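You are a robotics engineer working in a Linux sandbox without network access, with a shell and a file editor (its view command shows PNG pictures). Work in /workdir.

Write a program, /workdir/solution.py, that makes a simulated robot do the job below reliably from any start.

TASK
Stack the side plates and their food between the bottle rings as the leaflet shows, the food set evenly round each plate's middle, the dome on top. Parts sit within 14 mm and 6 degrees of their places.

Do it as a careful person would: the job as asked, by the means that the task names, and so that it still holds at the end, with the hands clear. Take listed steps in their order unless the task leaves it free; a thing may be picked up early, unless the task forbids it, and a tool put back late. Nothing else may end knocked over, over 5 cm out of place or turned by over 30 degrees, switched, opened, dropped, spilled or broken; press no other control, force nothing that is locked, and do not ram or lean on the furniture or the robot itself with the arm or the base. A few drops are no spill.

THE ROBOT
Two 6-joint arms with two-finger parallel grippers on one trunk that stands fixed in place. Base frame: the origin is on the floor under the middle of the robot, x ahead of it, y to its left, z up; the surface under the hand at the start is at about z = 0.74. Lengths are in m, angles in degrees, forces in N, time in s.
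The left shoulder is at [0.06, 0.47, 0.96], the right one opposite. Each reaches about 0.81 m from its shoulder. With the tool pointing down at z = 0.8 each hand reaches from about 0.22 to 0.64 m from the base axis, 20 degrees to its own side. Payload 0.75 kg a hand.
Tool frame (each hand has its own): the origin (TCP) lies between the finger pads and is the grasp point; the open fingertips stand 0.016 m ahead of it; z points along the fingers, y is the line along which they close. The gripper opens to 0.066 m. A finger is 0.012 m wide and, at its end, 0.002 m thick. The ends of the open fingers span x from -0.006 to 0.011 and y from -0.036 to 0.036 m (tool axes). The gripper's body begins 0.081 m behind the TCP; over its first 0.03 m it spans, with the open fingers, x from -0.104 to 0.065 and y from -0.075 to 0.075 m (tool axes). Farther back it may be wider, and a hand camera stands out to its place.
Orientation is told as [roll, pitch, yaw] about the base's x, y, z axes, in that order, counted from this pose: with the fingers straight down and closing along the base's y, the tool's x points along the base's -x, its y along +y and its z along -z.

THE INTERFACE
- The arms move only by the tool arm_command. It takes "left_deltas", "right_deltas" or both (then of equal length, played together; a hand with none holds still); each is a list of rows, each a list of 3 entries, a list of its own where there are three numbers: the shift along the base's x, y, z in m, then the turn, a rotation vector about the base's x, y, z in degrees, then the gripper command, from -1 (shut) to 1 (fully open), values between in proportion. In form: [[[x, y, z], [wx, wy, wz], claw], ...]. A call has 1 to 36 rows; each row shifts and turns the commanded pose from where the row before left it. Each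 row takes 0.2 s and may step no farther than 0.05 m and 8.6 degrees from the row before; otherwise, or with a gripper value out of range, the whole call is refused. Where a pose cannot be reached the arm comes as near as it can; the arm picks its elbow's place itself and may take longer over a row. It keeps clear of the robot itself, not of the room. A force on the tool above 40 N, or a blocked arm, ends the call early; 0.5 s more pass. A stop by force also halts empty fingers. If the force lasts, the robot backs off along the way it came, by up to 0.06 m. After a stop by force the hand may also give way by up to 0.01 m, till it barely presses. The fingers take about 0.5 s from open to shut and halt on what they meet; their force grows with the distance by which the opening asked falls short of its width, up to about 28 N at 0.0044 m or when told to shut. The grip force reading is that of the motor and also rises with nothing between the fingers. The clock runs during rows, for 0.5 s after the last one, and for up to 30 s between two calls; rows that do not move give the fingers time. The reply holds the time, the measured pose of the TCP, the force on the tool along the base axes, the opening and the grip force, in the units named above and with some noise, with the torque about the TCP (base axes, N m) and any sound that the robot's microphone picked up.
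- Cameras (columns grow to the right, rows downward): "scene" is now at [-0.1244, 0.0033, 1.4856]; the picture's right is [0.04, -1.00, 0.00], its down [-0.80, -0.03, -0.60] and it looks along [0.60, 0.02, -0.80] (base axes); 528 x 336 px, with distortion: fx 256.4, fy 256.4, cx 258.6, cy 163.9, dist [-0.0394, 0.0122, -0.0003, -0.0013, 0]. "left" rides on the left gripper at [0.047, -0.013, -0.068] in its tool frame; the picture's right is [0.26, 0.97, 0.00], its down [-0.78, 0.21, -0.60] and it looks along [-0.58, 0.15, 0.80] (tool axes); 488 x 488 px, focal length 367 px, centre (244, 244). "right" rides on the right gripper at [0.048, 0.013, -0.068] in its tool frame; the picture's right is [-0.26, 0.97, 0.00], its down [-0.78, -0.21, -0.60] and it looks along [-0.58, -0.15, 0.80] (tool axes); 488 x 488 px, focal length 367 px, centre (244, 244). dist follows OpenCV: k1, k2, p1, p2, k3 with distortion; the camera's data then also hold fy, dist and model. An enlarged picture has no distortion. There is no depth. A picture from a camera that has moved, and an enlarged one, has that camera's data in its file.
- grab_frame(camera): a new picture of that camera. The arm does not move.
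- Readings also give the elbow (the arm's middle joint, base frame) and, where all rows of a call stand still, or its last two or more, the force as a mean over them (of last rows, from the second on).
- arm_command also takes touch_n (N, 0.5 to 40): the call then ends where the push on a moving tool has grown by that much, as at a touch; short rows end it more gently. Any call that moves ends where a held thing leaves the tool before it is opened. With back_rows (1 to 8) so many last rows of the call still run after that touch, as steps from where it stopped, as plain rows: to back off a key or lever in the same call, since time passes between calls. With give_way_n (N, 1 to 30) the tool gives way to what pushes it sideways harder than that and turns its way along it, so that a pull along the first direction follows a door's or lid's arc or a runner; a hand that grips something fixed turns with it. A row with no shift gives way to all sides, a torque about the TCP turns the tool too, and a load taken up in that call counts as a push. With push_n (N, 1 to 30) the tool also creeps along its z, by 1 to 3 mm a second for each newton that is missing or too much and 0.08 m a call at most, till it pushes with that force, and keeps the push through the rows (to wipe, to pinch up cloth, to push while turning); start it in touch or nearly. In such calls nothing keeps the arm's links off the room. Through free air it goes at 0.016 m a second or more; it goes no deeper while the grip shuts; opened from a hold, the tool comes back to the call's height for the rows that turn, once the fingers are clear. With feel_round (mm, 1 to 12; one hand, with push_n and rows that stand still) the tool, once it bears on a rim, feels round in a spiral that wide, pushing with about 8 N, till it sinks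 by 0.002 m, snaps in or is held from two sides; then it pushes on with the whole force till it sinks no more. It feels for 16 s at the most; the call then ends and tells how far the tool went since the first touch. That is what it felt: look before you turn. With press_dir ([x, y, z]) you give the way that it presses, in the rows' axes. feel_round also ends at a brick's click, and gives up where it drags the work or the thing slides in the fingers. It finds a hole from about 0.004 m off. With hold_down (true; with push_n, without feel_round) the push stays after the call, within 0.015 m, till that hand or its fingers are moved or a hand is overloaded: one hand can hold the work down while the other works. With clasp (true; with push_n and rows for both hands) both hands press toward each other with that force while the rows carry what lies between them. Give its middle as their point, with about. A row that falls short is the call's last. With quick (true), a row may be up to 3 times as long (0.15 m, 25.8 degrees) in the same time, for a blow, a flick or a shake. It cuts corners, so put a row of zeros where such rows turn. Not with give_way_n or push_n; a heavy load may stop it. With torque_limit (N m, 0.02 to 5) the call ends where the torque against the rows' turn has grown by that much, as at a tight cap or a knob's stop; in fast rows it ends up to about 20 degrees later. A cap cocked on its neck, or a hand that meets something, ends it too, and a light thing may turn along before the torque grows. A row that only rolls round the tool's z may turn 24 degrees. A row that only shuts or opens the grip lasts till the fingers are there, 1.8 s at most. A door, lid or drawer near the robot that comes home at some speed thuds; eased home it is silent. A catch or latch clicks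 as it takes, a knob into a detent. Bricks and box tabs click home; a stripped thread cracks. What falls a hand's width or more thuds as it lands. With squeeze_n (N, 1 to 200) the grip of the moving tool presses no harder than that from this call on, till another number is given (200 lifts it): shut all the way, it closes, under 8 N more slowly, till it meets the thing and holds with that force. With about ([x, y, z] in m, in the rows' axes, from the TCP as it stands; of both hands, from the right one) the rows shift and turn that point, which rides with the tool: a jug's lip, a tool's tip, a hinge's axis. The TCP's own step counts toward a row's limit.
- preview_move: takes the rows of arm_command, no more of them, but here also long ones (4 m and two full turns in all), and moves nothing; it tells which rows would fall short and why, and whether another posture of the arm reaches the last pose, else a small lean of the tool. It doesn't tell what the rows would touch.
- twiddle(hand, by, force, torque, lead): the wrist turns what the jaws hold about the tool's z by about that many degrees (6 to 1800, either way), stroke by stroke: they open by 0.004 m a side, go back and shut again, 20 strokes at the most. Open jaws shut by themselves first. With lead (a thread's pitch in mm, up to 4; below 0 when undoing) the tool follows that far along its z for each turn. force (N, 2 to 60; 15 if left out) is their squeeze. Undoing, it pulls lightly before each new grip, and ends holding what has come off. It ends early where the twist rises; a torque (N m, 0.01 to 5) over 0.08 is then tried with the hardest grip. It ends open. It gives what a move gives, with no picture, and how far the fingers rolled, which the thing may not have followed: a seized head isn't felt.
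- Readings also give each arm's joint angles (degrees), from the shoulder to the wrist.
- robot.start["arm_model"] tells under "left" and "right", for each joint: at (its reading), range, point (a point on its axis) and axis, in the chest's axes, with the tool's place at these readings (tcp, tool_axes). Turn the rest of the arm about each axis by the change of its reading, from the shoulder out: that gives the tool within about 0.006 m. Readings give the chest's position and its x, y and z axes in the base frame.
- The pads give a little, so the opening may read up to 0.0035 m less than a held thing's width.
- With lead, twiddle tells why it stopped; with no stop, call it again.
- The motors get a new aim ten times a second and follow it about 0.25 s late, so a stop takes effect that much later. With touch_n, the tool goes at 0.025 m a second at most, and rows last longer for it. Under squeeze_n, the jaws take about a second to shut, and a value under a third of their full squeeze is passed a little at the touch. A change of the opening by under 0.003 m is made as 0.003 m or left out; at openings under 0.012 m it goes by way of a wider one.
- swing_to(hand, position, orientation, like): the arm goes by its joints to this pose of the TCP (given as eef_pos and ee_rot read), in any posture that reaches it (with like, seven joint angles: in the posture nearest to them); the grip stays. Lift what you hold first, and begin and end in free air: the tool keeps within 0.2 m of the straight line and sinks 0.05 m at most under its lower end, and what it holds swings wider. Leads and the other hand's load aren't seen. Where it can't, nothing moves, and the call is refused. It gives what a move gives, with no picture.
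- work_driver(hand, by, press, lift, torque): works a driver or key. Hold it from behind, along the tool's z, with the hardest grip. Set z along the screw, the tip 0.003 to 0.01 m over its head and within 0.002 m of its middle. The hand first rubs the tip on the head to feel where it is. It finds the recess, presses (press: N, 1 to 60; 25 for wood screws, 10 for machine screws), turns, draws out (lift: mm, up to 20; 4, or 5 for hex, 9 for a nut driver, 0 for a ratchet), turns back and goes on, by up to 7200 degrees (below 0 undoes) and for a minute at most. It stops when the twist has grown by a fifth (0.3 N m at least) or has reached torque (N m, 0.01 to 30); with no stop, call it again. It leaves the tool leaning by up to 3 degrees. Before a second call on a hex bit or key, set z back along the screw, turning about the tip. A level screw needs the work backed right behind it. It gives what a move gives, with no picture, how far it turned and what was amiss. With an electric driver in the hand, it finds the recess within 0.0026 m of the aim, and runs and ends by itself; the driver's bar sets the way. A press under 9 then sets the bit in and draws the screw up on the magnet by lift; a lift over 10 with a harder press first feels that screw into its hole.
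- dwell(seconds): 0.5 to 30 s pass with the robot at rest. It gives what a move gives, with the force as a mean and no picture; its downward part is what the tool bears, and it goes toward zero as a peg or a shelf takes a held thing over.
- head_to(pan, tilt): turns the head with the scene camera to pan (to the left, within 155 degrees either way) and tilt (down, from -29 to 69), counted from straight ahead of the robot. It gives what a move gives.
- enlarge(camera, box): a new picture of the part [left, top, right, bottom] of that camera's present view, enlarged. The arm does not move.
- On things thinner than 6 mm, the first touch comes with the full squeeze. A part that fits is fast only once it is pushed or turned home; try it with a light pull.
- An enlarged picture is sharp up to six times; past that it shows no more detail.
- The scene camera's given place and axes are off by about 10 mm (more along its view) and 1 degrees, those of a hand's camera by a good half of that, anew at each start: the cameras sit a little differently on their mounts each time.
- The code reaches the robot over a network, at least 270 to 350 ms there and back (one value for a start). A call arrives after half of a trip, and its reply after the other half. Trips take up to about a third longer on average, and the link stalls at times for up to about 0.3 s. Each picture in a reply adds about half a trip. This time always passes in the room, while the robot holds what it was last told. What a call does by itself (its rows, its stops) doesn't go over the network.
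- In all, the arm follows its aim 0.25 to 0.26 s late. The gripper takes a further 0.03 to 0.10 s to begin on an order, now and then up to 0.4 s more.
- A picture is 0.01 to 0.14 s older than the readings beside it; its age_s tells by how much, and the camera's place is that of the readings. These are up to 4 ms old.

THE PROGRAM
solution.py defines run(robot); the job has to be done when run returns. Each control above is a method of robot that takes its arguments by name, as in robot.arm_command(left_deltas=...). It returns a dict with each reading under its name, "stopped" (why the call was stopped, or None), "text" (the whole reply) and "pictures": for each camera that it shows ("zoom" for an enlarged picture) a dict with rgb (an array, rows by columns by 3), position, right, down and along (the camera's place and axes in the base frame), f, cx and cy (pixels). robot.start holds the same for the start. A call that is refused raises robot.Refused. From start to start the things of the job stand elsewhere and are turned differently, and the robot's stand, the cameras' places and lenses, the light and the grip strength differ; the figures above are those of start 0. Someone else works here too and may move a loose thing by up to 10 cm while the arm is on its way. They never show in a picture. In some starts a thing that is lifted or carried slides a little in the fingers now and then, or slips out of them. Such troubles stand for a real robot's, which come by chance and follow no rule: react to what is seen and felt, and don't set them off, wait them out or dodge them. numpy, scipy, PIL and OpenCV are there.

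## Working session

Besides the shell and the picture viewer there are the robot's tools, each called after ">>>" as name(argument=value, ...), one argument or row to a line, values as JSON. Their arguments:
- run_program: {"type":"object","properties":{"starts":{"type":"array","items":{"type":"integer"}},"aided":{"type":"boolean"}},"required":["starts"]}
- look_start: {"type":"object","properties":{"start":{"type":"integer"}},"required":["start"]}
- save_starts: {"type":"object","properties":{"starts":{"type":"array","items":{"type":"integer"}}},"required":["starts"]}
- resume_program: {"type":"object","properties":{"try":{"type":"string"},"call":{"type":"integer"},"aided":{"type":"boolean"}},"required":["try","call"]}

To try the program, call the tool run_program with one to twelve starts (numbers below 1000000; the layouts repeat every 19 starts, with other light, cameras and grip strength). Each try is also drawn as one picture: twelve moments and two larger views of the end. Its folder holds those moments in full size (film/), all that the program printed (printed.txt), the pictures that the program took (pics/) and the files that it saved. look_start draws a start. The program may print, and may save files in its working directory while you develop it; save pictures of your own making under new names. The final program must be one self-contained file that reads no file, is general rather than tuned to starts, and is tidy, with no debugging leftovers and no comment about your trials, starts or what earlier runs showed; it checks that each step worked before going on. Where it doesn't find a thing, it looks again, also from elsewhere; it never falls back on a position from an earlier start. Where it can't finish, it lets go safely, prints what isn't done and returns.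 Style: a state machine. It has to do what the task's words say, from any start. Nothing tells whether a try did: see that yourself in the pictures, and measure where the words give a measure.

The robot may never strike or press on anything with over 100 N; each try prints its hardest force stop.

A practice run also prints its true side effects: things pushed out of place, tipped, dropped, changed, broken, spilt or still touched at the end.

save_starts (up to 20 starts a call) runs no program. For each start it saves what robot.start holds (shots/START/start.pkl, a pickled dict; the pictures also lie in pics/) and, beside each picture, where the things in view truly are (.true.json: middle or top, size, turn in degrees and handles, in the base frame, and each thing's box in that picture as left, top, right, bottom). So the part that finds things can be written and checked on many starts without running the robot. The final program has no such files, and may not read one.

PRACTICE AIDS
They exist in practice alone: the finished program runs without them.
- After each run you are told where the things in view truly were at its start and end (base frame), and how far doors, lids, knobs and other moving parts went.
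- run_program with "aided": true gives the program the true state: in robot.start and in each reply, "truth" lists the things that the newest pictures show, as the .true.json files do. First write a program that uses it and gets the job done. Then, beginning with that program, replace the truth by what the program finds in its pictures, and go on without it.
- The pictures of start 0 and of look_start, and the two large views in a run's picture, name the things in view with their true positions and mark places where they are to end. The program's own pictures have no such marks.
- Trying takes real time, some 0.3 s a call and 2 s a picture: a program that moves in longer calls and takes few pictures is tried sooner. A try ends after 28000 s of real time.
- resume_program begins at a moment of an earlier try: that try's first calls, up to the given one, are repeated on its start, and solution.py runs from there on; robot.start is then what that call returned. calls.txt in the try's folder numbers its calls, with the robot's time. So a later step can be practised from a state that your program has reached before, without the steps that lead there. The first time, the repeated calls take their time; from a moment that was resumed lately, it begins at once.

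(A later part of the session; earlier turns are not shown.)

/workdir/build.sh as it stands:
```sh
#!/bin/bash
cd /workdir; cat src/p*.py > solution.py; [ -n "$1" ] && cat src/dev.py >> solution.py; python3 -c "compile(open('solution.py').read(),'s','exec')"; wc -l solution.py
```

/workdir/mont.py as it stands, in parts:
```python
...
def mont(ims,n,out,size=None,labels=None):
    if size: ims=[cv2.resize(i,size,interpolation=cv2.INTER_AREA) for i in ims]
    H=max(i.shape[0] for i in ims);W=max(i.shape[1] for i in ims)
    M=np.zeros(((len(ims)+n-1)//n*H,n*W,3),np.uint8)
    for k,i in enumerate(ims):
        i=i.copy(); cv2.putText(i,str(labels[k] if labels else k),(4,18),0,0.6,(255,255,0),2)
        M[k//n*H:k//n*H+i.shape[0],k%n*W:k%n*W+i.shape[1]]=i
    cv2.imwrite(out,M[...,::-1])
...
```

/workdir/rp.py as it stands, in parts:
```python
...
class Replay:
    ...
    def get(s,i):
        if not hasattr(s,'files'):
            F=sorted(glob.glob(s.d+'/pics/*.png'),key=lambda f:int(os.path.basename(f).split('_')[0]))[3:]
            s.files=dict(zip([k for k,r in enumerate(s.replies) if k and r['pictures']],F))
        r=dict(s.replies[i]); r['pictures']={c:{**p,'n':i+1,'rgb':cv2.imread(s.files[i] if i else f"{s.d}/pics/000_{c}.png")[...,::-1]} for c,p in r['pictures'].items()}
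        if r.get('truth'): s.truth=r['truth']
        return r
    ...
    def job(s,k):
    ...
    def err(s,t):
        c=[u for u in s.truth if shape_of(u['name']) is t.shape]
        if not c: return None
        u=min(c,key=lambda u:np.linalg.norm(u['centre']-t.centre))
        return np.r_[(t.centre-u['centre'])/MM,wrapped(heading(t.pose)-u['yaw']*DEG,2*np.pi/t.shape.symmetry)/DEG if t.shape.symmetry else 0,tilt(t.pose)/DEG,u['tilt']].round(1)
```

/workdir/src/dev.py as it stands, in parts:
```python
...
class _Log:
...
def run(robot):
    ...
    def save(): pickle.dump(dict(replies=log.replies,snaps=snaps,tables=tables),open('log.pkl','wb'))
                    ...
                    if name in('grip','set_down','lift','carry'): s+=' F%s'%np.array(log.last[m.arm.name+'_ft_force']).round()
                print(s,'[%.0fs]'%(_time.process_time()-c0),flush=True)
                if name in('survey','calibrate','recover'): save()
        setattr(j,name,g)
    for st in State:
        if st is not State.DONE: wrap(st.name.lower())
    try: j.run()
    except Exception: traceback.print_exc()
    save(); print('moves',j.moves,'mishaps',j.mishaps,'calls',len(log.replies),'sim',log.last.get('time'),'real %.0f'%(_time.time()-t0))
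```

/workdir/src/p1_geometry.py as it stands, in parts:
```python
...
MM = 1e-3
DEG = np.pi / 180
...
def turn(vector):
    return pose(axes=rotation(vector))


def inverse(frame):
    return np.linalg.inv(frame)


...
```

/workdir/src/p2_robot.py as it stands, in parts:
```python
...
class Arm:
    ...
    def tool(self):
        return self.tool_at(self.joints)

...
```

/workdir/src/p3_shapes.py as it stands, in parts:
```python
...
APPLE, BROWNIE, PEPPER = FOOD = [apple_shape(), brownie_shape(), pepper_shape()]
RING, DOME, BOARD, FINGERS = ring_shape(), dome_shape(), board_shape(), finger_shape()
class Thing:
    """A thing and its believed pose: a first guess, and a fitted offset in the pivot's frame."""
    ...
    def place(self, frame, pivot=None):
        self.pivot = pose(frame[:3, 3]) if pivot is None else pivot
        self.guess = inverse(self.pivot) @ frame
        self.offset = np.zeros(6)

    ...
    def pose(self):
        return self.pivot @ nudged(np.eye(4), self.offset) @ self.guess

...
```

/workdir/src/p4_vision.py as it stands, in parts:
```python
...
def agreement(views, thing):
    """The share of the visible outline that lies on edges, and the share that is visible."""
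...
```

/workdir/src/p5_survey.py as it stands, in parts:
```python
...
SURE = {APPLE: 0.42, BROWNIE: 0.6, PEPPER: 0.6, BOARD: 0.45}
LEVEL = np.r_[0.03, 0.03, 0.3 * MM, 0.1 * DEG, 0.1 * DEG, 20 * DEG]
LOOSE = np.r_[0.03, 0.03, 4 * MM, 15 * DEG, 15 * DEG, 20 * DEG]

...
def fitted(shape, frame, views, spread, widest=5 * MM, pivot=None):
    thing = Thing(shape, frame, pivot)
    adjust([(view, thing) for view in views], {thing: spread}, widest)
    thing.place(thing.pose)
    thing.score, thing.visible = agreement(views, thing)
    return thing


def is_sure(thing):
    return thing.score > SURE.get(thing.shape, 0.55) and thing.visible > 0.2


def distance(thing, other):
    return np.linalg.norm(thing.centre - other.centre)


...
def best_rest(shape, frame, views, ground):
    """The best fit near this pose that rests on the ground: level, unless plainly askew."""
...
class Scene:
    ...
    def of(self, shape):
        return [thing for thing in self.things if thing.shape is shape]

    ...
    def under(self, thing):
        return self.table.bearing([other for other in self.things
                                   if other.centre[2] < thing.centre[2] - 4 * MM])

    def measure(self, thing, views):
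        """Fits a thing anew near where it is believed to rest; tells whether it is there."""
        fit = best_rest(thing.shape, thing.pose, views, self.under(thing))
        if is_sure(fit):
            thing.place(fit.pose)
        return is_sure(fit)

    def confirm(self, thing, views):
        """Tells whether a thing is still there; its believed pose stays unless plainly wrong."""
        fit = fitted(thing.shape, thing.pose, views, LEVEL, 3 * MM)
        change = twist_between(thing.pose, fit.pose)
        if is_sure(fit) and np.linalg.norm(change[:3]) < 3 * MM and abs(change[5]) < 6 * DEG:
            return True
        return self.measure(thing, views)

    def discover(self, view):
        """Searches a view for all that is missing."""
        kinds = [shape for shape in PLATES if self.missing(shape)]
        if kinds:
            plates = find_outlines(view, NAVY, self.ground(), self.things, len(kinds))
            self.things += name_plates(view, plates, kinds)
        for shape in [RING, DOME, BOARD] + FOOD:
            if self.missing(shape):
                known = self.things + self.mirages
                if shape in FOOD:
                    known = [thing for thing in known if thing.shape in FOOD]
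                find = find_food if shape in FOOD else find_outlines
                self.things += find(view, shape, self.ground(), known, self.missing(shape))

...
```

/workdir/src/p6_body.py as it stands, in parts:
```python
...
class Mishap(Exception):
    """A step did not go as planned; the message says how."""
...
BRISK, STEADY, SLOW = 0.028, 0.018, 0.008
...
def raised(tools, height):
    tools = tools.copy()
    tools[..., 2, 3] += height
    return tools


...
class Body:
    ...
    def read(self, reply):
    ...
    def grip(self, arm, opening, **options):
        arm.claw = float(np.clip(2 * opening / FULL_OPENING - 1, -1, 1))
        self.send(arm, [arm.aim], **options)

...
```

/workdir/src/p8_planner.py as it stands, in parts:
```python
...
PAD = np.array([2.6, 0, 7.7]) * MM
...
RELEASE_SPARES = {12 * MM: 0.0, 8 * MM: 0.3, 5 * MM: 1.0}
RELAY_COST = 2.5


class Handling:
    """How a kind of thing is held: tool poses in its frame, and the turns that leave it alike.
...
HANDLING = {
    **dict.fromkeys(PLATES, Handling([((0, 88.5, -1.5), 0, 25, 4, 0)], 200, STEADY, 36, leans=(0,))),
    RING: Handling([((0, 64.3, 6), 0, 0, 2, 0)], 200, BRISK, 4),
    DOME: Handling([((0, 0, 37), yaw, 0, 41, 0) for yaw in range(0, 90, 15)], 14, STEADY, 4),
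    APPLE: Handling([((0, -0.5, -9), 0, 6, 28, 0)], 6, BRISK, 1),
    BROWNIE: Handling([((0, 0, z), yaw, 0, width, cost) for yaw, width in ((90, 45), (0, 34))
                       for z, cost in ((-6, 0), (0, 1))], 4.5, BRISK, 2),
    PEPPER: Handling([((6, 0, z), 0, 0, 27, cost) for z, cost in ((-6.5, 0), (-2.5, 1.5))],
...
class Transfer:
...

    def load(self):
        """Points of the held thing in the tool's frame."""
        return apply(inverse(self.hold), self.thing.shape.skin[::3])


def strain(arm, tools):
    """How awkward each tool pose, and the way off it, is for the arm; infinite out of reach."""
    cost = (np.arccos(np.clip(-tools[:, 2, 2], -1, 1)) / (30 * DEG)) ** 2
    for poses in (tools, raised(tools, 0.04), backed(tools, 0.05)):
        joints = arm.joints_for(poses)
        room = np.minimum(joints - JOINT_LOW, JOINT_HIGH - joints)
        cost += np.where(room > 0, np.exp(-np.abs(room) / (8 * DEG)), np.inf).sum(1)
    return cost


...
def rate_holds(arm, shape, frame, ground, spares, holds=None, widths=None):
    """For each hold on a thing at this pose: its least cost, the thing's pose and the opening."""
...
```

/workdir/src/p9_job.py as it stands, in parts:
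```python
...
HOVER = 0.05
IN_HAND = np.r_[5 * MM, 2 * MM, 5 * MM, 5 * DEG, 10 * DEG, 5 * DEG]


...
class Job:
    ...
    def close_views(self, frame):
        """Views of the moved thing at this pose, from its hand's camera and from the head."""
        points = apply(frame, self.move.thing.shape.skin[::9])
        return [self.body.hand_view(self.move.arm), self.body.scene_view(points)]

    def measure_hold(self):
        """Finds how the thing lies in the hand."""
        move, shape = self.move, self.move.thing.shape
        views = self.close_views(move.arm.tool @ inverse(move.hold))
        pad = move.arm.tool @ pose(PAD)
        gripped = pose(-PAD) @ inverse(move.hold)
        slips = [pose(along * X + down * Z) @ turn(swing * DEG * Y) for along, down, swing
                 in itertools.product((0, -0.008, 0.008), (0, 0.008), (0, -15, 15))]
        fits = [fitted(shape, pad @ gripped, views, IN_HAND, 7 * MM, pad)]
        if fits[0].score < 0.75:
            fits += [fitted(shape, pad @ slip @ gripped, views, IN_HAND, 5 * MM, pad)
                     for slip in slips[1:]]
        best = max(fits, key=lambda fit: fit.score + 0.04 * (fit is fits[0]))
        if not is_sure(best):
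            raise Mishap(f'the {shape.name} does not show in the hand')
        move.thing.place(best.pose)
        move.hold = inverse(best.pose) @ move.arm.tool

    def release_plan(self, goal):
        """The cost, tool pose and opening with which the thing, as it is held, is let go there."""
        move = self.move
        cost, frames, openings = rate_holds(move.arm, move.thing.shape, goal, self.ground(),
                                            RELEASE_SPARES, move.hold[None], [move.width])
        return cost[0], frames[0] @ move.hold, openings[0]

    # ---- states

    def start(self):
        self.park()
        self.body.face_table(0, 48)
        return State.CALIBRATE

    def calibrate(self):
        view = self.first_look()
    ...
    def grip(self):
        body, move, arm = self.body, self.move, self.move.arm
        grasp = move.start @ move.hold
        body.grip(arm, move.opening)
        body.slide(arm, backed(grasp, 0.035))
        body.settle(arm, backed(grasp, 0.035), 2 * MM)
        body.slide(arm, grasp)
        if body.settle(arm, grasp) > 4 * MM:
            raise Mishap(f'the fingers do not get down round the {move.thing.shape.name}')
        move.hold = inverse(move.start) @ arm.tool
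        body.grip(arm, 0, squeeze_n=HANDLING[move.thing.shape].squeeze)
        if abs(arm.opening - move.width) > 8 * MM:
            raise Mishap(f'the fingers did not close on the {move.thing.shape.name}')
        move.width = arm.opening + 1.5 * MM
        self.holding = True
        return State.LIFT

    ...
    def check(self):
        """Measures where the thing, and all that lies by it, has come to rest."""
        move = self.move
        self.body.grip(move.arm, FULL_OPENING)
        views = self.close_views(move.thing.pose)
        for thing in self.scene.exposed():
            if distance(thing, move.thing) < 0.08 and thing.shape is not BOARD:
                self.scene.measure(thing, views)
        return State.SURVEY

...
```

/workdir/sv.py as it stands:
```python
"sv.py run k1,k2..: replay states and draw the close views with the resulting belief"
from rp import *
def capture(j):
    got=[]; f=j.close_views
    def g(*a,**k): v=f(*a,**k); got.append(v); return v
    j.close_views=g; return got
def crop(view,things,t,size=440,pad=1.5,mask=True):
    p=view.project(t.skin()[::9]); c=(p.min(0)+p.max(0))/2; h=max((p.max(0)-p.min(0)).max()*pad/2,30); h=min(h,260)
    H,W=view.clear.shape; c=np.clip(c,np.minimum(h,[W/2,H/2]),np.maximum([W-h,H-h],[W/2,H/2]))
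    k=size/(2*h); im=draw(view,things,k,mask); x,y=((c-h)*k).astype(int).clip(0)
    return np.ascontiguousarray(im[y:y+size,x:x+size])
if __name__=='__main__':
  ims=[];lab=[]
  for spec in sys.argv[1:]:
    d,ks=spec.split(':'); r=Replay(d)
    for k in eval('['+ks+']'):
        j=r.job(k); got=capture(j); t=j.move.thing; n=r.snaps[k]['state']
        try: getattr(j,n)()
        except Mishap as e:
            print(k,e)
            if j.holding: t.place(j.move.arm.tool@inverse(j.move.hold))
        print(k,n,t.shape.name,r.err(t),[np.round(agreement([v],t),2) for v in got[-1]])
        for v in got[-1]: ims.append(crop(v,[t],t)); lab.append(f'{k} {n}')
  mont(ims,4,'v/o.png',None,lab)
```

View /workdir/v/o.png

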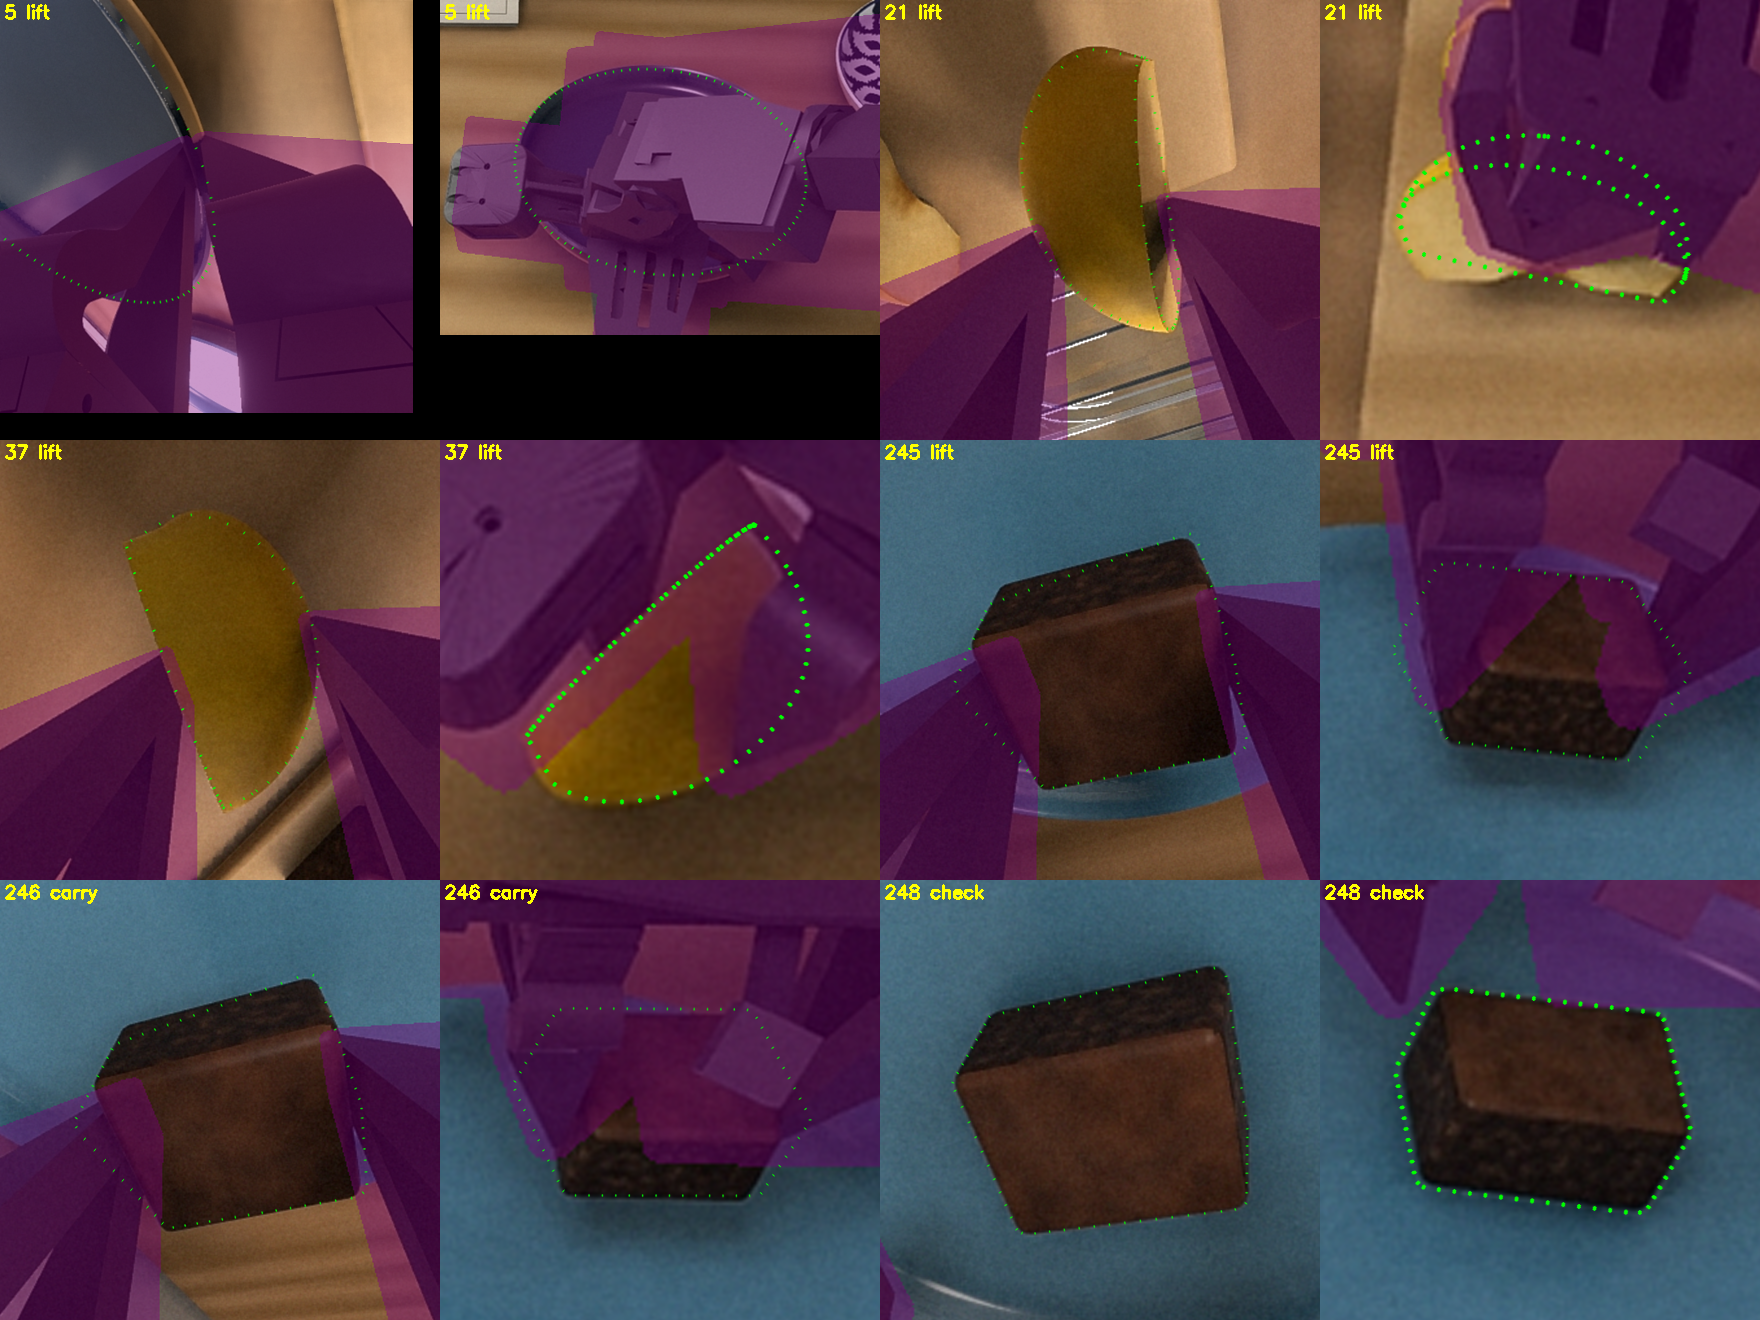

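```bash
cd /workdir && sed -n '176,275p' runs/011_start4/printed.txt | grep -v ' recover \|cannot be set' | cut -c1-150 | head -70; cat > t_q.py <<'E'
from sv import *
r=Replay('011_start4')
for k in (131,133,134,135):
    j=r.job(k); print(k,[r.err(t) for t in j.scene.of(APPLE)])
j=r.job(133); got=capture(j); j.check(); A=j.scene.of(APPLE)
ims=[crop(v,A,j.move.thing,600,1.0) for v in got[-1]]
print([np.round([agreement([v],t) for v in got[-1]],2).tolist() for t in A])
mont(ims,2,'v/o.png')
for i in range(952,962): 
    q=r.replies[i]
    if 'right_width' in q: print(q['right_width'],q['right_gripper_force'],end='; ')
E
python3 t_q.py
```

```text
151 c552 carry    appl(-2 -0 0 y-0 t4/1) open 26.6 F[-2.  0. -6.] [0s]
153 c555 survey   n=14 brow(-2 -0 0 y-4 t24/23) [1s]
154 c561 decide   right bottle ring cost 0.8 w2/18 to [ 47.  -45.8  77.6] [1s]
155 c561 approach bott(-0 -2 1 y0 t0/0) open 65.8 [0s]
156 c565 grip     bott(-2 -2 -0 y0 t0/0) open 1.7 F[7. 1. 0.] [0s]
157 c576 lift     bott(-2 -2 1 y-0 t1/1) open 1.7 F[-1. -0. -5.] [0s]
158 c579 carry    bott(-2 -2 0 y-0 t1/0) open 1.7 F[-2. -0. -4.] [1s]
159 c587 set_down bott(-1 -2 0 y-0 t0/0) open 14.6 goal-err bott(-1 -1 0 y0 t0/0) F[-1.  1. -6.] [0s]
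160 c593 check    bott(-1 -2 -0 y0 t1/0) open 66.0 goal-err bott(-1 -1 0 y0 t0/0) [0s]
161 c596 survey   n=14 appl(3 -1 -0 y4 t0/0) brow(-2 -0 0 y-4 t24/23) [1s]
162 c601 decide   left pale blue plate cost 6.6 w4/20 to [55.3  3.7 75. ] [0s]
163 c601 approach pale(0 1 0 y0 t0/0) open 66.0 [0s]
164 c605 grip     pale(0 2 -1 y0 t0/0) open 3.8 F[-7.  1.  4.] [0s]
165 c611 lift     pale(2 2 -1 y0 t1/1) open 3.8 F[  6.   0. -10.] [0s]
166 c614 carry    pale(-1 1 1 y0 t0/1) open 3.6 F[-14.   8.  -1.] [0s]
167 c618 set_down pale(-1 -0 1 y0 t0/0) open 17.8 goal-err pale(-2 1 0 y0 t0/0) F[14. -7. -4.] [0s]
168 c624 check    pale(1 1 -1 y0 t1/0) open 66.0 goal-err pale(-2 1 0 y0 t0/0) [0s]
169 c627 survey   n=14 appl(3 -1 -0 y4 t0/0) brow(-2 -0 0 y-4 t24/23) [1s]
170 c632 decide   right pale blue plate cost 2.1 w4/20 to [ 47.1 -45.8  81.6] [0s]
171 c632 approach pale(1 0 -2 y0 t1/0) open 66.0 [0s]
172 c637 grip     pale(-4 6 -5 y0 t1/2) open 3.8 F[-6. -5.  3.] [0s]
173 c642 lift     pale(2 -0 -1 y0 t1/1) open 3.8 F[  6.   7. -10.] [0s]
174 c645 carry    pale(3 -6 -12 y0 t1/4) open 3.8 F[-8. -5. -2.] [1s]
175 c654 set_down pale(3 -5 -1 y0 t0/0) open 17.0 goal-err pale(3 -3 0 y0 t0/0) F[-0. -2. -6.] [0s]
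176 c660 check    pale(-1 -2 -0 y0 t1/0) open 66.0 goal-err pale(3 -3 0 y0 t0/0) [0s]
177 c663 survey   n=14 appl(3 -1 -0 y4 t0/0) brow(-2 -0 0 y-4 t24/23) [1s]
178 c668 decide   right brownie cost 0.4 w45/61 to [ 49.  -45.7  82.5] [1s]
179 c668 approach brow(-0 -1 -1 y-0 t0/0) open 66.0 [0s]
180 c672 grip     brow(1 0 -1 y-0 t0/0) open 39.6 F[ -8. -10.   4.] [0s]
181 c678 lift     brow(1 -5 -2 y1 t11/0) open 37.2 F[ 0. -1. -6.] [0s]
182 c681 carry    brow(1 -4 -1 y12 t2/14) open 37.2 F[-10.  -3.  -1.] [1s]
183 c688 set_down brow(0 -3 -0 y13 t1/0) open 53.0 goal-err brow(-0 -3 0 y13 t0/0) F[ 0.  1. -6.] [0s]
184 c693 check    brow(-1 -2 0 y1 t0/0) open 66.0 goal-err brow(-0 -3 0 y13 t0/0) [0s]
185 c696 survey   n=14 appl(3 -1 -0 y4 t0/0) brow(-2 -0 0 y-4 t24/22) [1s]
186 c701 decide   right brownie cost 0.2 w45/61 to [ 49.  -45.7  82.5] [0s]
187 c701 approach brow(-1 -2 0 y0 t0/0) open 66.0 [0s]
188 c705 grip     brow(-2 -2 0 y-1 t0/0) open 39.4 F[ 1. -0.  1.] [0s]
189 c712 lift     brow(-1 -4 0 y2 t12/1) open 37.0 F[-1. -0. -6.] [0s]
190 c715 carry    brow(1 -5 -1 y10 t2/15) open 37.0 F[-9. -2. -0.] [1s]
191 c722 set_down brow(0 -4 -1 y10 t1/0) open 52.8 goal-err brow(0 -2 0 y10 t0/0) F[-1. -1. -5.] [0s]
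192 c728 check    brow(-1 -1 0 y-0 t0/0) open 66.0 goal-err brow(0 -2 0 y10 t0/0) [0s]
193 c731 survey   n=14 appl(3 -1 -0 y4 t0/0) brow(-2 -0 0 y-4 t24/22) [1s]
194 c736 decide   right brownie cost 0.2 w45/61 to [ 49.  -45.7  82.5] [0s]
195 c736 approach brow(-2 -1 1 y-1 t0/0) open 66.0 [0s]
196 c740 grip     brow(-1 -2 1 y0 t0/0) open 39.4 F[-2.  0.  1.] [0s]
197 c748 lift     brow(-2 -4 -0 y3 t13/0) open 36.5 F[-1. -0. -6.] [0s]
198 c751 carry    brow(1 -5 -1 y12 t2/14) open 36.5 F[-11.  -0.  -1.] [1s]
199 c759 set_down brow(1 -5 -1 y13 t1/0) open 52.6 goal-err brow(3 -4 0 y13 t0/0) F[-0. -0. -6.] [0s]
200 c764 check    brow(-1 -1 0 y-0 t0/0) open 65.5 goal-err brow(3 -4 0 y13 t0/0) [0s]
201 c767 survey   n=14 appl(3 -1 -0 y4 t0/0) brow(-2 -0 0 y-4 t24/22) [1s]
202 c772 decide   right brownie cost 0.2 w45/61 to [ 48.9 -45.6  82.5] [0s]
203 c772 approach brow(-1 -1 1 y-0 t0/0) open 65.5 [0s]
204 c776 grip     brow(-1 -0 1 y1 t0/0) open 37.9 F[ 3.  1. -1.] [0s]
205 c784 lift     brow(0 -3 -2 y8 t13/0) open 37.7 F[-1. -0. -6.] [0s]
206 c787 carry    brow(1 -3 -1 y12 t3/13) open 37.7 F[ 7. -0.  0.] [0s]
207 c791 set_down brow(-1 -4 -1 y11 t1/0) open 51.8 goal-err brow(-1 -2 0 y11 t0/0) F[-1. -1. -6.] [0s]
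208 c797 check    brow(-2 -2 0 y-1 t0/0) open 65.8 goal-err brow(-1 -2 0 y11 t0/0) [0s]
209 c800 survey   n=14 appl(3 -1 -0 y4 t0/0) brow(-2 -0 0 y-4 t24/22) [1s]
210 c805 decide   right brownie cost 0.2 w45/61 to [ 49.  -45.6  82.5] [0s]
211 c805 approach brow(-2 -2 0 y-1 t0/0) open 65.8 [0s]
212 c809 grip     brow(-1 0 0 y0 t0/0) open 38.4 F[-5. -0.  0.] [0s]
213 c816 lift     brow(-0 -2 -1 y6 t12/0) open 38.4 F[-1.  0. -6.] [0s]
214 c819 carry    brow(1 -3 -1 y9 t3/12) open 38.4 F[10. -0. -3.] [0s]
215 c823 set_down brow(1 -4 -0 y9 t1/0) open 51.6 goal-err brow(-0 -1 0 y9 t0/0) F[-1. -1. -6.] [0s]
216 c829 check    brow(-2 -1 -0 y0 t0/0) open 65.5 goal-err brow(-0 -1 0 y9 t0/0) [0s]
217 c832 survey   n=14 appl(3 -1 -0 y4 t0/0) brow(-2 -0 0 y-4 t24/22) [1s]
218 c837 decide   right brownie cost 0.2 w45/61 to [ 49.  -45.6  82.5] [0s]
219 c837 approach brow(-2 -1 0 y-0 t0/0) open 65.5 [0s]
220 c841 grip     brow(-2 -1 0 y-0 t0/0) open 39.4 F[-2.  0.  3.] [0s]
221 c846 lift     brow(-1 -5 0 y0 t9/0) open 36.2 F[-0.  0. -5.] [0s]
131 [array([  60.5, -428. ,   -4.2,  -87.6,    0. ,    0. ]), array([  30.4, -474.1,   -4.2,   29.1,    0. ,    0. ]), array([  84.6, -473.2,   -3.7,  153.1,    0. ,    0. ])]
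133 [array([  60.5, -428. ,   -4.2,  -87.6,    0. ,    0. ]), array([  30.4, -474.1,   -4.2,   29.1,    0. ,    0. ]), array([  84.6, -473.2,   -3.7,  153.1,    0. ,    0. ])]
134 [array([  60. , -428.1,   -5.5,  -86.3,    0. ,    0. ]), array([  31.5, -473.1,   -5.6,   30.3,    0. ,    0. ]), array([  85.1, -474.6,   -5.7,  155.9,    0. ,    0. ])]
135 [array([  60. , -428.1,   -5.5,  -86.3,    0. ,    0. ]), array([  31.5, -473.1,   -5.6,   30.3,    0. ,    0. ]), array([  85.1, -474.6,   -5.7,  155.9,    0. ,    0. ])]
[[[0.0, 0.0], [0.47, 0.75]], [[0.82, 1.0], [0.33, 0.44]], [[0.87, 0.49], [0.72, 0.09]]]
0.0614 0.0; 0.0614 0.0; 0.0614 0.1; 0.0614 0.1; 0.0614 0.0; 0.0614 0.0; 0.0384 3.4; 0.0382 3.2; 
```

View /workdir/v/o.png

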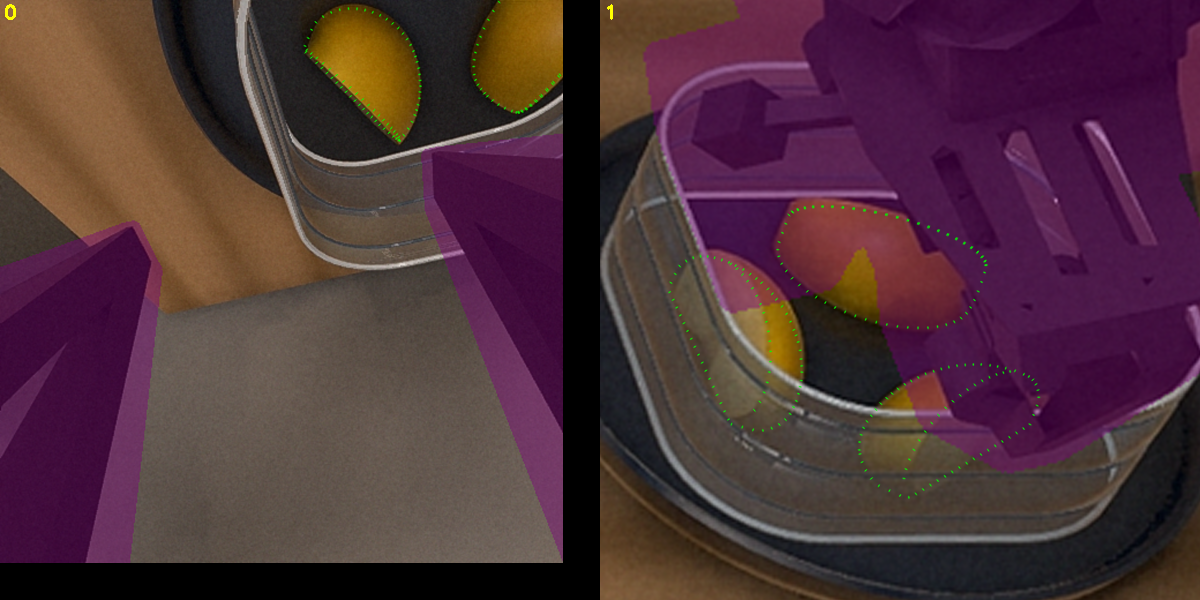

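```bash
cd /workdir && cat > ed.py <<'E'
import os; os.chdir('/workdir')
def sub(f,a,b,n=1):
    f=f if '/' in f else [os.path.join('src',x) for x in os.listdir('src') if x.startswith(f)][0]
    s=open(f).read(); assert s.count(a)>=1,(f,a); open(f,'w').write(s.replace(a,b) if n==0 else s.replace(a,b,n))
def between(f,a,b,new):
    f=f if '/' in f else [os.path.join('src',x) for x in os.listdir('src') if x.startswith(f)][0]
    s=open(f).read(); i=s.index(a); j=s.index(b,i+1) if b else len(s); open(f,'w').write(s[:i]+new+s[j:])
E
python3 - <<'E'
from ed import *
between('p9','    def measure_hold(self):','    # ---- states','''    def measure_hold(self):
        """Checks that the thing is still in the hand, and finds how it lies there."""
        move, shape = self.move, self.move.thing.shape
        views = self.close_views(move.arm.tool @ inverse(move.hold))
        if not move.is_held():
            raise Mishap(f'the {shape.name} is no longer between the fingers')
        squash = move.arm.opening + MM / 2 if shape is BROWNIE else move.width
        move.thing.place(fit_in_hand(shape, move.arm.tool, move.hold, squash / move.width, views))
        move.hold = inverse(move.thing.pose) @ move.arm.tool

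    def release_plan(self, goal):
        """The cost, tool pose and opening with which the thing, as it is held, is let go there."""
        move, ground, plans = self.move, self.ground(), []
        for drop, price in DROPS.items():
            cost, frames, openings = rate_holds(move.arm, move.thing.shape, raised(goal, drop), ground,
                                                RELEASE_SPARES, move.hold[None], [move.width])
            plans.append((cost[0] + price, frames[0] @ move.hold, openings[0]))
        return min(plans, key=lambda plan: plan[0])

''')
sub('p9','IN_HAND = np.r_[5 * MM, 2 * MM, 5 * MM, 5 * DEG, 10 * DEG, 5 * DEG]\n','DROPS = {0: 0.0, 2 * MM: 2.0, 4 * MM: 5.0, 7 * MM: 9.0}\n')
sub('p9','''        if abs(arm.opening - move.width) > 8 * MM:
''','''        if not move.is_held():
''')
sub('p9','''        move.width = arm.opening + 1.5 * MM
''','''        move.width = max(move.width, arm.opening)
''')
sub('p9','''            if distance(thing, move.thing) < 0.08 and thing.shape is not BOARD:
                self.scene.measure(thing, views)
''','''            beside = distance(thing, move.thing) < 0.08 and agreement(views[:1], thing)[1] > 0.8
            if thing is move.thing or beside:
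                self.scene.measure(thing, views)
''')
sub('p8','''    def load(self):
''','''    def is_held(self):
        return 0.6 * self.width - 0.3 * MM < self.arm.opening < self.width + 7 * MM

    def load(self):
''')
sub('p8','4.5, BRISK, 2)','3.5, BRISK, 2)')
sub('p8','''def strain(arm, tools):''','''def fit_in_hand(shape, tool, hold, squash, views):
    """The pose of a held thing: near that of its hold, unless it has plainly slid in the fingers.

    `squash` is the share of its width that the thing keeps in the grip.
    """
    pad, gripped = tool @ pose(PAD), pose(-PAD) @ inverse(hold)
    squeezed = inverse(gripped) @ np.diag([1, squash, 1, 1]) @ gripped
    best = fitted(shape, pad @ gripped @ squeezed, views, SEATED, 4 * MM, pad)
    bar = best.score + 0.1
    for along, down, swing in itertools.product((0, -0.008, 0.008), (0, 0.008), (0, -15, 15)):
        if bar < 0.9:
            start = pad @ pose(along * X + down * Z) @ turn(swing * DEG * Y) @ gripped @ squeezed
            fit = fitted(shape, start, views, SLIDING, 5 * MM, pad)
            if fit.score > max(bar, SURE.get(shape, 0.55)):
                best, bar = fit, fit.score
    return best.pose @ inverse(squeezed)


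def strain(arm, tools):''')
sub('p8','RELAY_COST = 2.5\n','''RELAY_COST = 2.5
SEATED = np.r_[0.4 * MM, 0.3 * MM, 0.3 * MM, 0.2 * DEG, 0.5 * DEG, 0.4 * DEG]
SLIDING = np.r_[2 * MM, 0.3 * MM, 2 * MM, 0.2 * DEG, 4 * DEG, 0.6 * DEG]
''')
between('p5','''    def confirm(self, thing, views):''','    def discover','''    def confirm(self, thing, views):
        """Tells whether a thing is still there; its believed pose stays unless plainly wrong."""
        same = fitted(thing.shape, thing.pose, views, UNMOVED, 2 * MM)
        if same.score < 0.75 or distance(same, thing) > 3 * MM:
            fit = best_rest(thing.shape, thing.pose, views, self.under(thing))
            if is_sure(fit) and (fit.score > same.score + 0.12 or distance(fit, thing) > 5 * MM):
                thing.place(fit.pose)
                return True
        return same.score > 0.7 * SURE.get(thing.shape, 0.55)

''')
sub('p5','LOOSE = np.r_','UNMOVED = np.r_[[0.5 * MM] * 3, [0.1 * DEG] * 3]\nLOOSE = np.r_')
E
cat > t_hold.py <<'E'
from sv import *
import rp
def cases(d):
    r=Replay(d); hold=None
    for k,n in enumerate(r.snaps):
        if n['state']=='lift': hold=n['move']['hold']
        if n['state'] in('lift','set_down'):
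            j=r.job(k+1 if n['state']=='lift' else k); 
            r.i=max(i for i in range(r.i) if r.replies[i]['call']=='grab_frame')
            m=j.move; m.hold=hold; v=j.close_views(m.arm.tool@inverse(hold))
            w=HANDLING[m.thing.shape].widths[np.abs(HANDLING[m.thing.shape].holds-hold).sum((1,2)).argmin()]
            yield r,k,m,v,((m.arm.opening+.0005)/w if m.thing.shape is BROWNIE else 1)
if __name__=='__main__':
  R={}
  for d in sys.argv[1:]:
    for r,k,m,v,sq in cases(d):
        sh=m.thing.shape; p=Thing(sh,m.arm.tool@inverse(m.hold)); t=Thing(sh,fit_in_hand(sh,m.arm.tool,m.hold,sq,v))
        if r.err(t) is None or np.abs(r.err(p)[:3]).max()>50: continue
        R.setdefault(sh.name,[]).append(np.r_[k,r.err(p),r.err(t),np.round(agreement(v,t),2)])
  for n,a in R.items(): print(n); print(np.array(a)[:16])
E
python3 t_hold.py 011_start4 011_start0
```

```text
navy plate
[[ 5.   -0.5   2.1  -3.6   0.    0.8   0.    1.5  -0.   -1.9   0.    0.2   0.    0.86  0.54]
 [ 7.    1.4  -3.4  -2.2   0.    1.6   1.    0.1  -3.   -2.3   0.    1.8   1.    0.84  0.76]
 [ 5.   -2.    1.5  -2.    0.    0.6   0.   -2.    1.2  -2.    0.    0.4   0.    0.79  0.08]
 [13.   -2.   -5.8  -1.1   0.    0.9   1.   -1.2  -2.7  -0.3   0.    0.1   1.    0.76  0.11]
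 [21.   -2.   -6.2  -1.2   0.    0.8   1.   -1.4  -3.3  -0.6   0.    0.2   1.    0.81  0.14]
 [29.   -1.3  -4.8  -0.9   0.    1.    1.   -1.   -2.3  -0.5   0.    0.4   1.    0.82  0.16]
 [41.   -0.1   2.8  -0.5   0.    0.4   2.   -0.8   0.5  -1.2   0.    1.    2.    0.75  0.1 ]
 [49.   -1.   -6.8  -1.8   0.    1.2   1.   -0.6  -4.2  -1.1   0.    0.5   1.    0.75  0.15]
 [57.   -1.   -4.4  -0.8   0.    1.3   1.   -1.   -3.1  -0.6   0.    0.8   1.    0.82  0.15]
 [65.   -2.4  -1.8  -0.7   0.    1.2   1.   -2.2  -1.3  -0.4   0.    0.9   1.    0.84  0.12]
 [73.   -1.7   0.   -0.9   0.    0.7   1.   -1.7  -0.   -0.7   0.    0.4   1.    0.84  0.13]]
apple piece
[[ 13.     2.1    1.2   -0.3   -0.7    0.4    0.     0.8    0.5    0.    -0.4    0.3    0.     0.68   0.75]
 [ 15.    -3.7   -2.4    1.2   -0.3    6.     6.    -2.4   -2.5    1.8   -0.2    6.1    6.     0.85   0.74]
 [ 21.     2.1    0.9   -0.3    0.4    0.4    0.     1.3    0.9   -0.4    0.3    0.5    0.     0.52   0.74]
 [ 23.    -0.2   -3.     1.3    0.4   10.9   11.    -0.9   -2.     1.1    0.    10.6   11.     0.73   0.76]
 [ 29.     3.5    0.8   -0.6    0.1    0.7    1.     2.1    0.4   -0.3    0.2    0.7    1.     0.66   0.74]
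 [ 31.    -0.4   -4.     0.6   -0.     3.     3.    -0.2   -2.6    1.1    0.1    3.3    3.     0.77   0.74]
 [ 37.    -0.2   -2.    -2.2    1.5    0.8    0.     0.7   -1.4   -1.5    1.4    1.     0.     0.78   0.78]
 [ 48.    -0.9   -2.6   -0.8   -0.3    0.6    0.    -0.1   -2.3   -0.6   -0.3    0.7    0.     0.8    0.74]
 [ 59.    -1.5   -2.3   -0.4   -0.4    0.6    0.    -0.1   -1.8    0.    -0.4    0.9    0.     0.79   0.77]
 [ 70.    -1.    -2.     0.1   -0.5    1.     0.    -0.4   -1.7    0.3   -0.5    1.1    0.     0.81   0.74]
 [ 81.     0.4   -2.3   -0.7   -0.3    0.1    0.     0.3   -2.2   -0.6   -0.     0.2    0.     0.8    0.74]
 [ 92.    -0.7   -2.2   -0.7   -0.8    0.6    1.    -0.4   -2.3   -0.6   -0.5    0.4    1.     0.82   0.74]
 [103.    -0.2   -2.4   -1.9    1.     0.7    1.     0.3   -2.1   -1.4    0.8    0.8    1.     0.81   0.77]
 [114.    -1.1   -2.7   -0.5   -0.3    0.3    1.    -0.4   -2.3   -0.3   -0.2    0.4    1.     0.81   0.73]
 [116.    -0.4   -0.1    0.9   -0.4    4.7    4.    -1.4    0.1    1.1   -0.2    4.5    4.     0.82   0.74]
 [146.     0.1   -0.1   -1.1   -0.1    0.5    1.    -1.3   -0.9   -0.2    0.3    0.5    1.     0.8    0.77]]
bottle ring
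[[122.    -0.4    1.3    2.    -0.7    0.4    0.    -0.4    1.7    1.9   -0.6    0.3    0.     0.93   0.91]
 [124.     0.4    0.5    2.7   -0.5    0.3    0.    -0.2    0.8    1.6   -0.3    0.7    0.     0.86   0.49]
 [130.     0.3   -1.4    0.4    0.2    0.8    0.     0.1   -1.3    0.2    0.2    0.6    0.     0.86   0.61]
 [132.    -0.9   -1.1    2.2    0.2    0.6    0.    -1.5   -1.6    1.4    0.1    0.3    0.     0.89   0.36]
 [138.    -1.4   -2.1   -0.3   -0.1    0.6    0.    -1.5   -2.1    0.1   -0.     0.6    0.     0.94   0.57]
 [140.    -1.1   -3.3   -0.8   -0.     0.7    0.    -1.1   -2.5   -0.1    0.3    0.6    0.     0.91   0.57]
 [157.    -3.4   -2.2   -0.     0.     1.4    1.    -2.1   -2.4    1.1   -0.3    1.2    1.     0.9    0.58]
 [159.    -3.3   -1.1    4.7   -0.1    1.     0.    -3.8   -0.6    3.7    0.1    1.     0.     0.85   0.59]]
pale blue plate
[[165.     0.2    0.9   -0.8    0.     0.5    1.     1.2    1.5   -0.3    0.     0.4    1.     0.94   0.89]
 [167.    -1.1    1.6    0.3    0.     1.     1.    -0.7    1.2    0.8    0.     0.7    1.     0.92   0.87]
 [173.    -3.8    6.1   -4.1    0.     0.6    1.     1.3    0.9   -1.9    0.     0.6    1.     0.84   0.55]
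 [175.     7.8    1.1   -2.7    0.     4.5    4.    -1.4   -1.7   -0.5    0.     4.3    4.     0.83   0.37]]
brownie
[[181.    -0.2   -0.7   -2.8    0.1    0.6    0.    -0.1   -1.    -2.3   -0.     0.6    0.     0.52   0.63]
 [183.    -1.4   -0.4    3.    -0.3   14.3   14.    -2.5   -0.6    2.3   -0.2   14.2   14.     0.5    0.66]
 [189.     0.4   -2.     3.4   -1.     0.4    1.    -2.1   -1.     2.4   -1.1    0.     1.     0.42   0.68]
 [191.     0.2   -1.5    3.7   -1.1   15.5   15.    -2.1   -1.     2.2   -1.1   15.2   15.     0.43   0.68]
 [197.    -1.5   -2.2    0.8    0.3    0.2    0.    -2.3   -1.6    0.7    0.2    0.4    0.     0.45   0.65]
 [199.    -0.9   -1.8    1.4   -0.1   14.6   14.    -1.7   -1.4    0.9   -0.2   14.5   14.     0.48   0.65]
 [205.    -0.    -0.5    0.3    0.6    0.2    0.    -1.2   -0.9    0.5    0.6    0.2    0.     0.52   0.66]
 [207.    -0.4    0.2    1.     0.5   13.6   13.    -1.6   -0.3    0.9    0.6   13.4   13.     0.58   0.66]
 [213.    -0.8   -0.1    1.7    0.4    0.1    0.    -1.7   -0.3    1.6    0.4    0.2    0.     0.56   0.66]
 [215.    -0.8   -0.8    1.2   -0.1   12.4   12.    -1.6   -1.1    0.9   -0.1   12.3   12.     0.58   0.66]
 [221.    -2.1   -0.6   -1.4   -0.1    0.4    0.    -1.4   -1.    -0.5   -0.2    0.4    0.     0.46   0.63]
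 [223.    -2.4   -0.7   -1.5    0.6   13.2   14.    -1.8   -0.9   -0.7    0.5   13.3   14.     0.53   0.63]
 [229.     0.1    0.     1.2    0.5    0.1    0.    -1.6   -0.3    1.     0.6    0.2    0.     0.55   0.66]
 [231.    -0.2   -0.4    1.5    0.2   12.6   12.    -1.8   -1.1    0.9    0.3   12.4   12.     0.59   0.66]
 [237.    -1.4   -0.1    2.    -0.3    0.5    0.    -2.2   -0.4    1.7   -0.2    0.3    0.     0.55   0.65]
 [239.    -1.6   -0.4    2.4    0.3   13.1   13.    -2.3   -0.7    1.9    0.4   12.9   13.     0.58   0.65]]
```

```bash
cd /workdir && cat > t_q.py <<'E'
from t_hold import *
ims=[]
for r,k,m,v,sq in cases('011_start4'):
    if m.thing.shape is BROWNIE and k in(181,199,213):
        for s in(sq,(1+sq)/2,1):
            P=fit_in_hand(BROWNIE,m.arm.tool,m.hold,s,v); g=pose(-PAD)@inverse(m.hold); t=Thing(BROWNIE,P@inverse(g)@np.diag([1,s,1,1])@g)
            print(k,round(s,2),r.err(Thing(BROWNIE,P)),np.round([agreement([x],t)[0] for x in v],2)); ims.append(crop(v[0],[t],t,400,1.3,False))
mont(ims,3,'v/o.png')
E
python3 t_q.py
```

```text
181 0.84 [-0.1 -1.  -2.3 -0.   0.6  0. ] [0.85 0.73]
181 0.92 [ 0.1 -0.5 -2.5  0.   0.5  0. ] [0.7  0.55]
181 1 [ 0.3 -0.2 -2.6  0.1  0.5  0. ] [0.63 0.43]
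199 0.82 [-1.7 -1.4  0.9 -0.2 14.5 14. ] [0.88 0.85]
199 0.91 [-1.4 -2.2  0.8  0.3 14.4 14. ] [0.73 0.62]
199 1 [-1.7 -1.8  0.9 -0.  14.5 14. ] [0.48 0.45]
213 0.86 [-1.7 -0.3  1.6  0.4  0.2  0. ] [0.91 0.81]
213 0.93 [-1.3 -0.2  1.3  0.5  0.4  0. ] [0.76 0.7 ]
213 1 [-1.1  0.6  1.3  0.4  0.3  0. ] [0.67 0.49]
```

View /workdir/v/o.png

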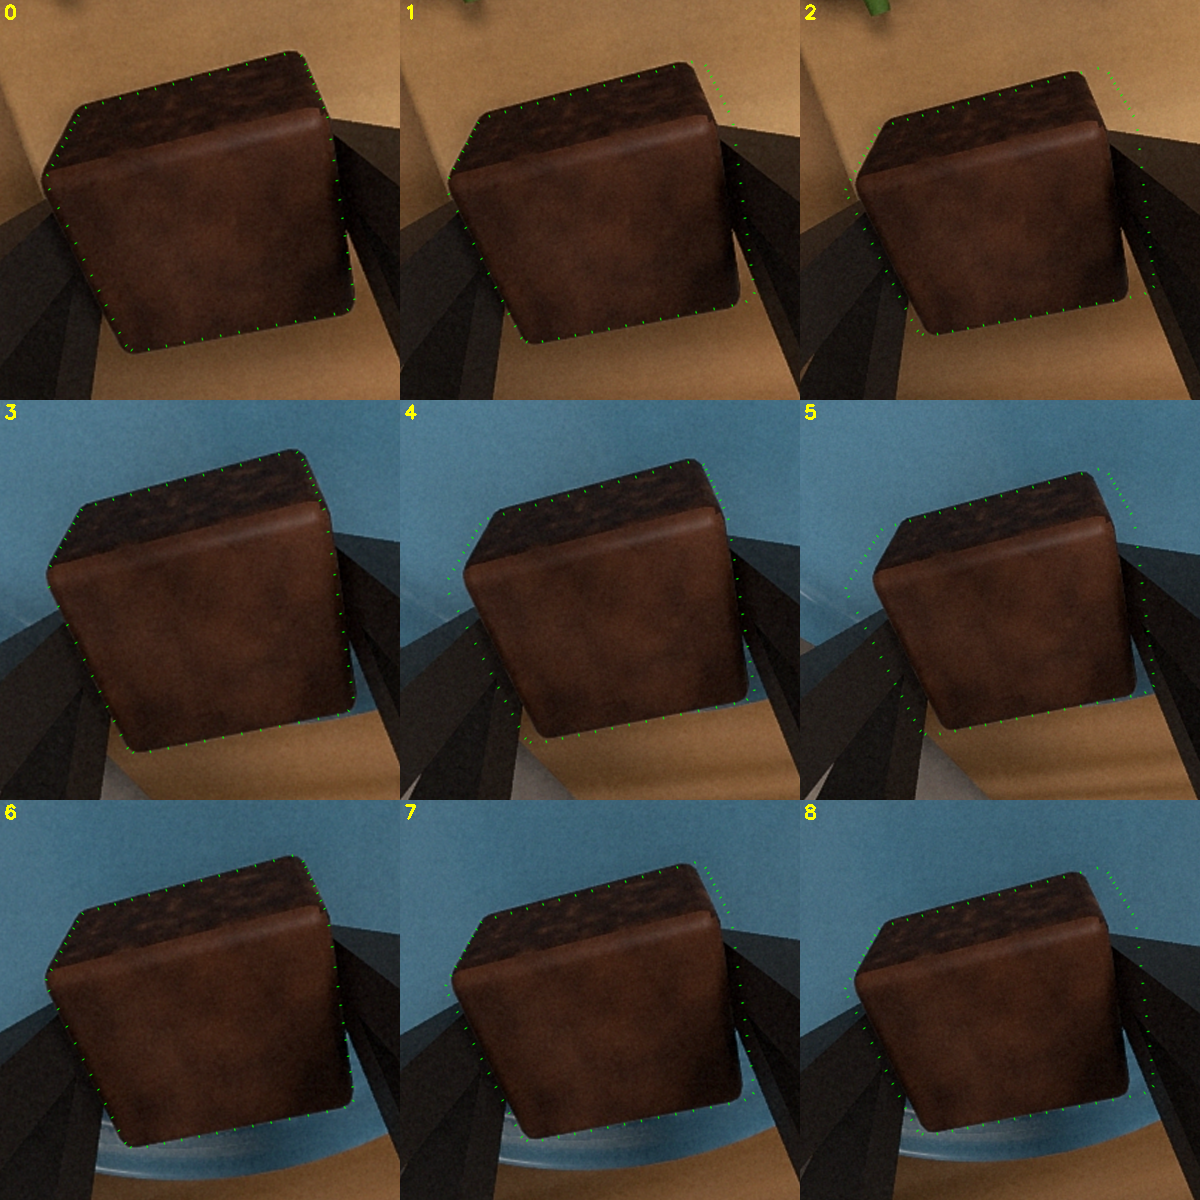

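```bash
cd /workdir && python3 - <<'E'
from ed import *
sub('dev',"    save(); print('moves'","    save(); print('\\n'+' '*1500+'\\nmoves'")
E
./build.sh dev
```

```text
1947 solution.py
```

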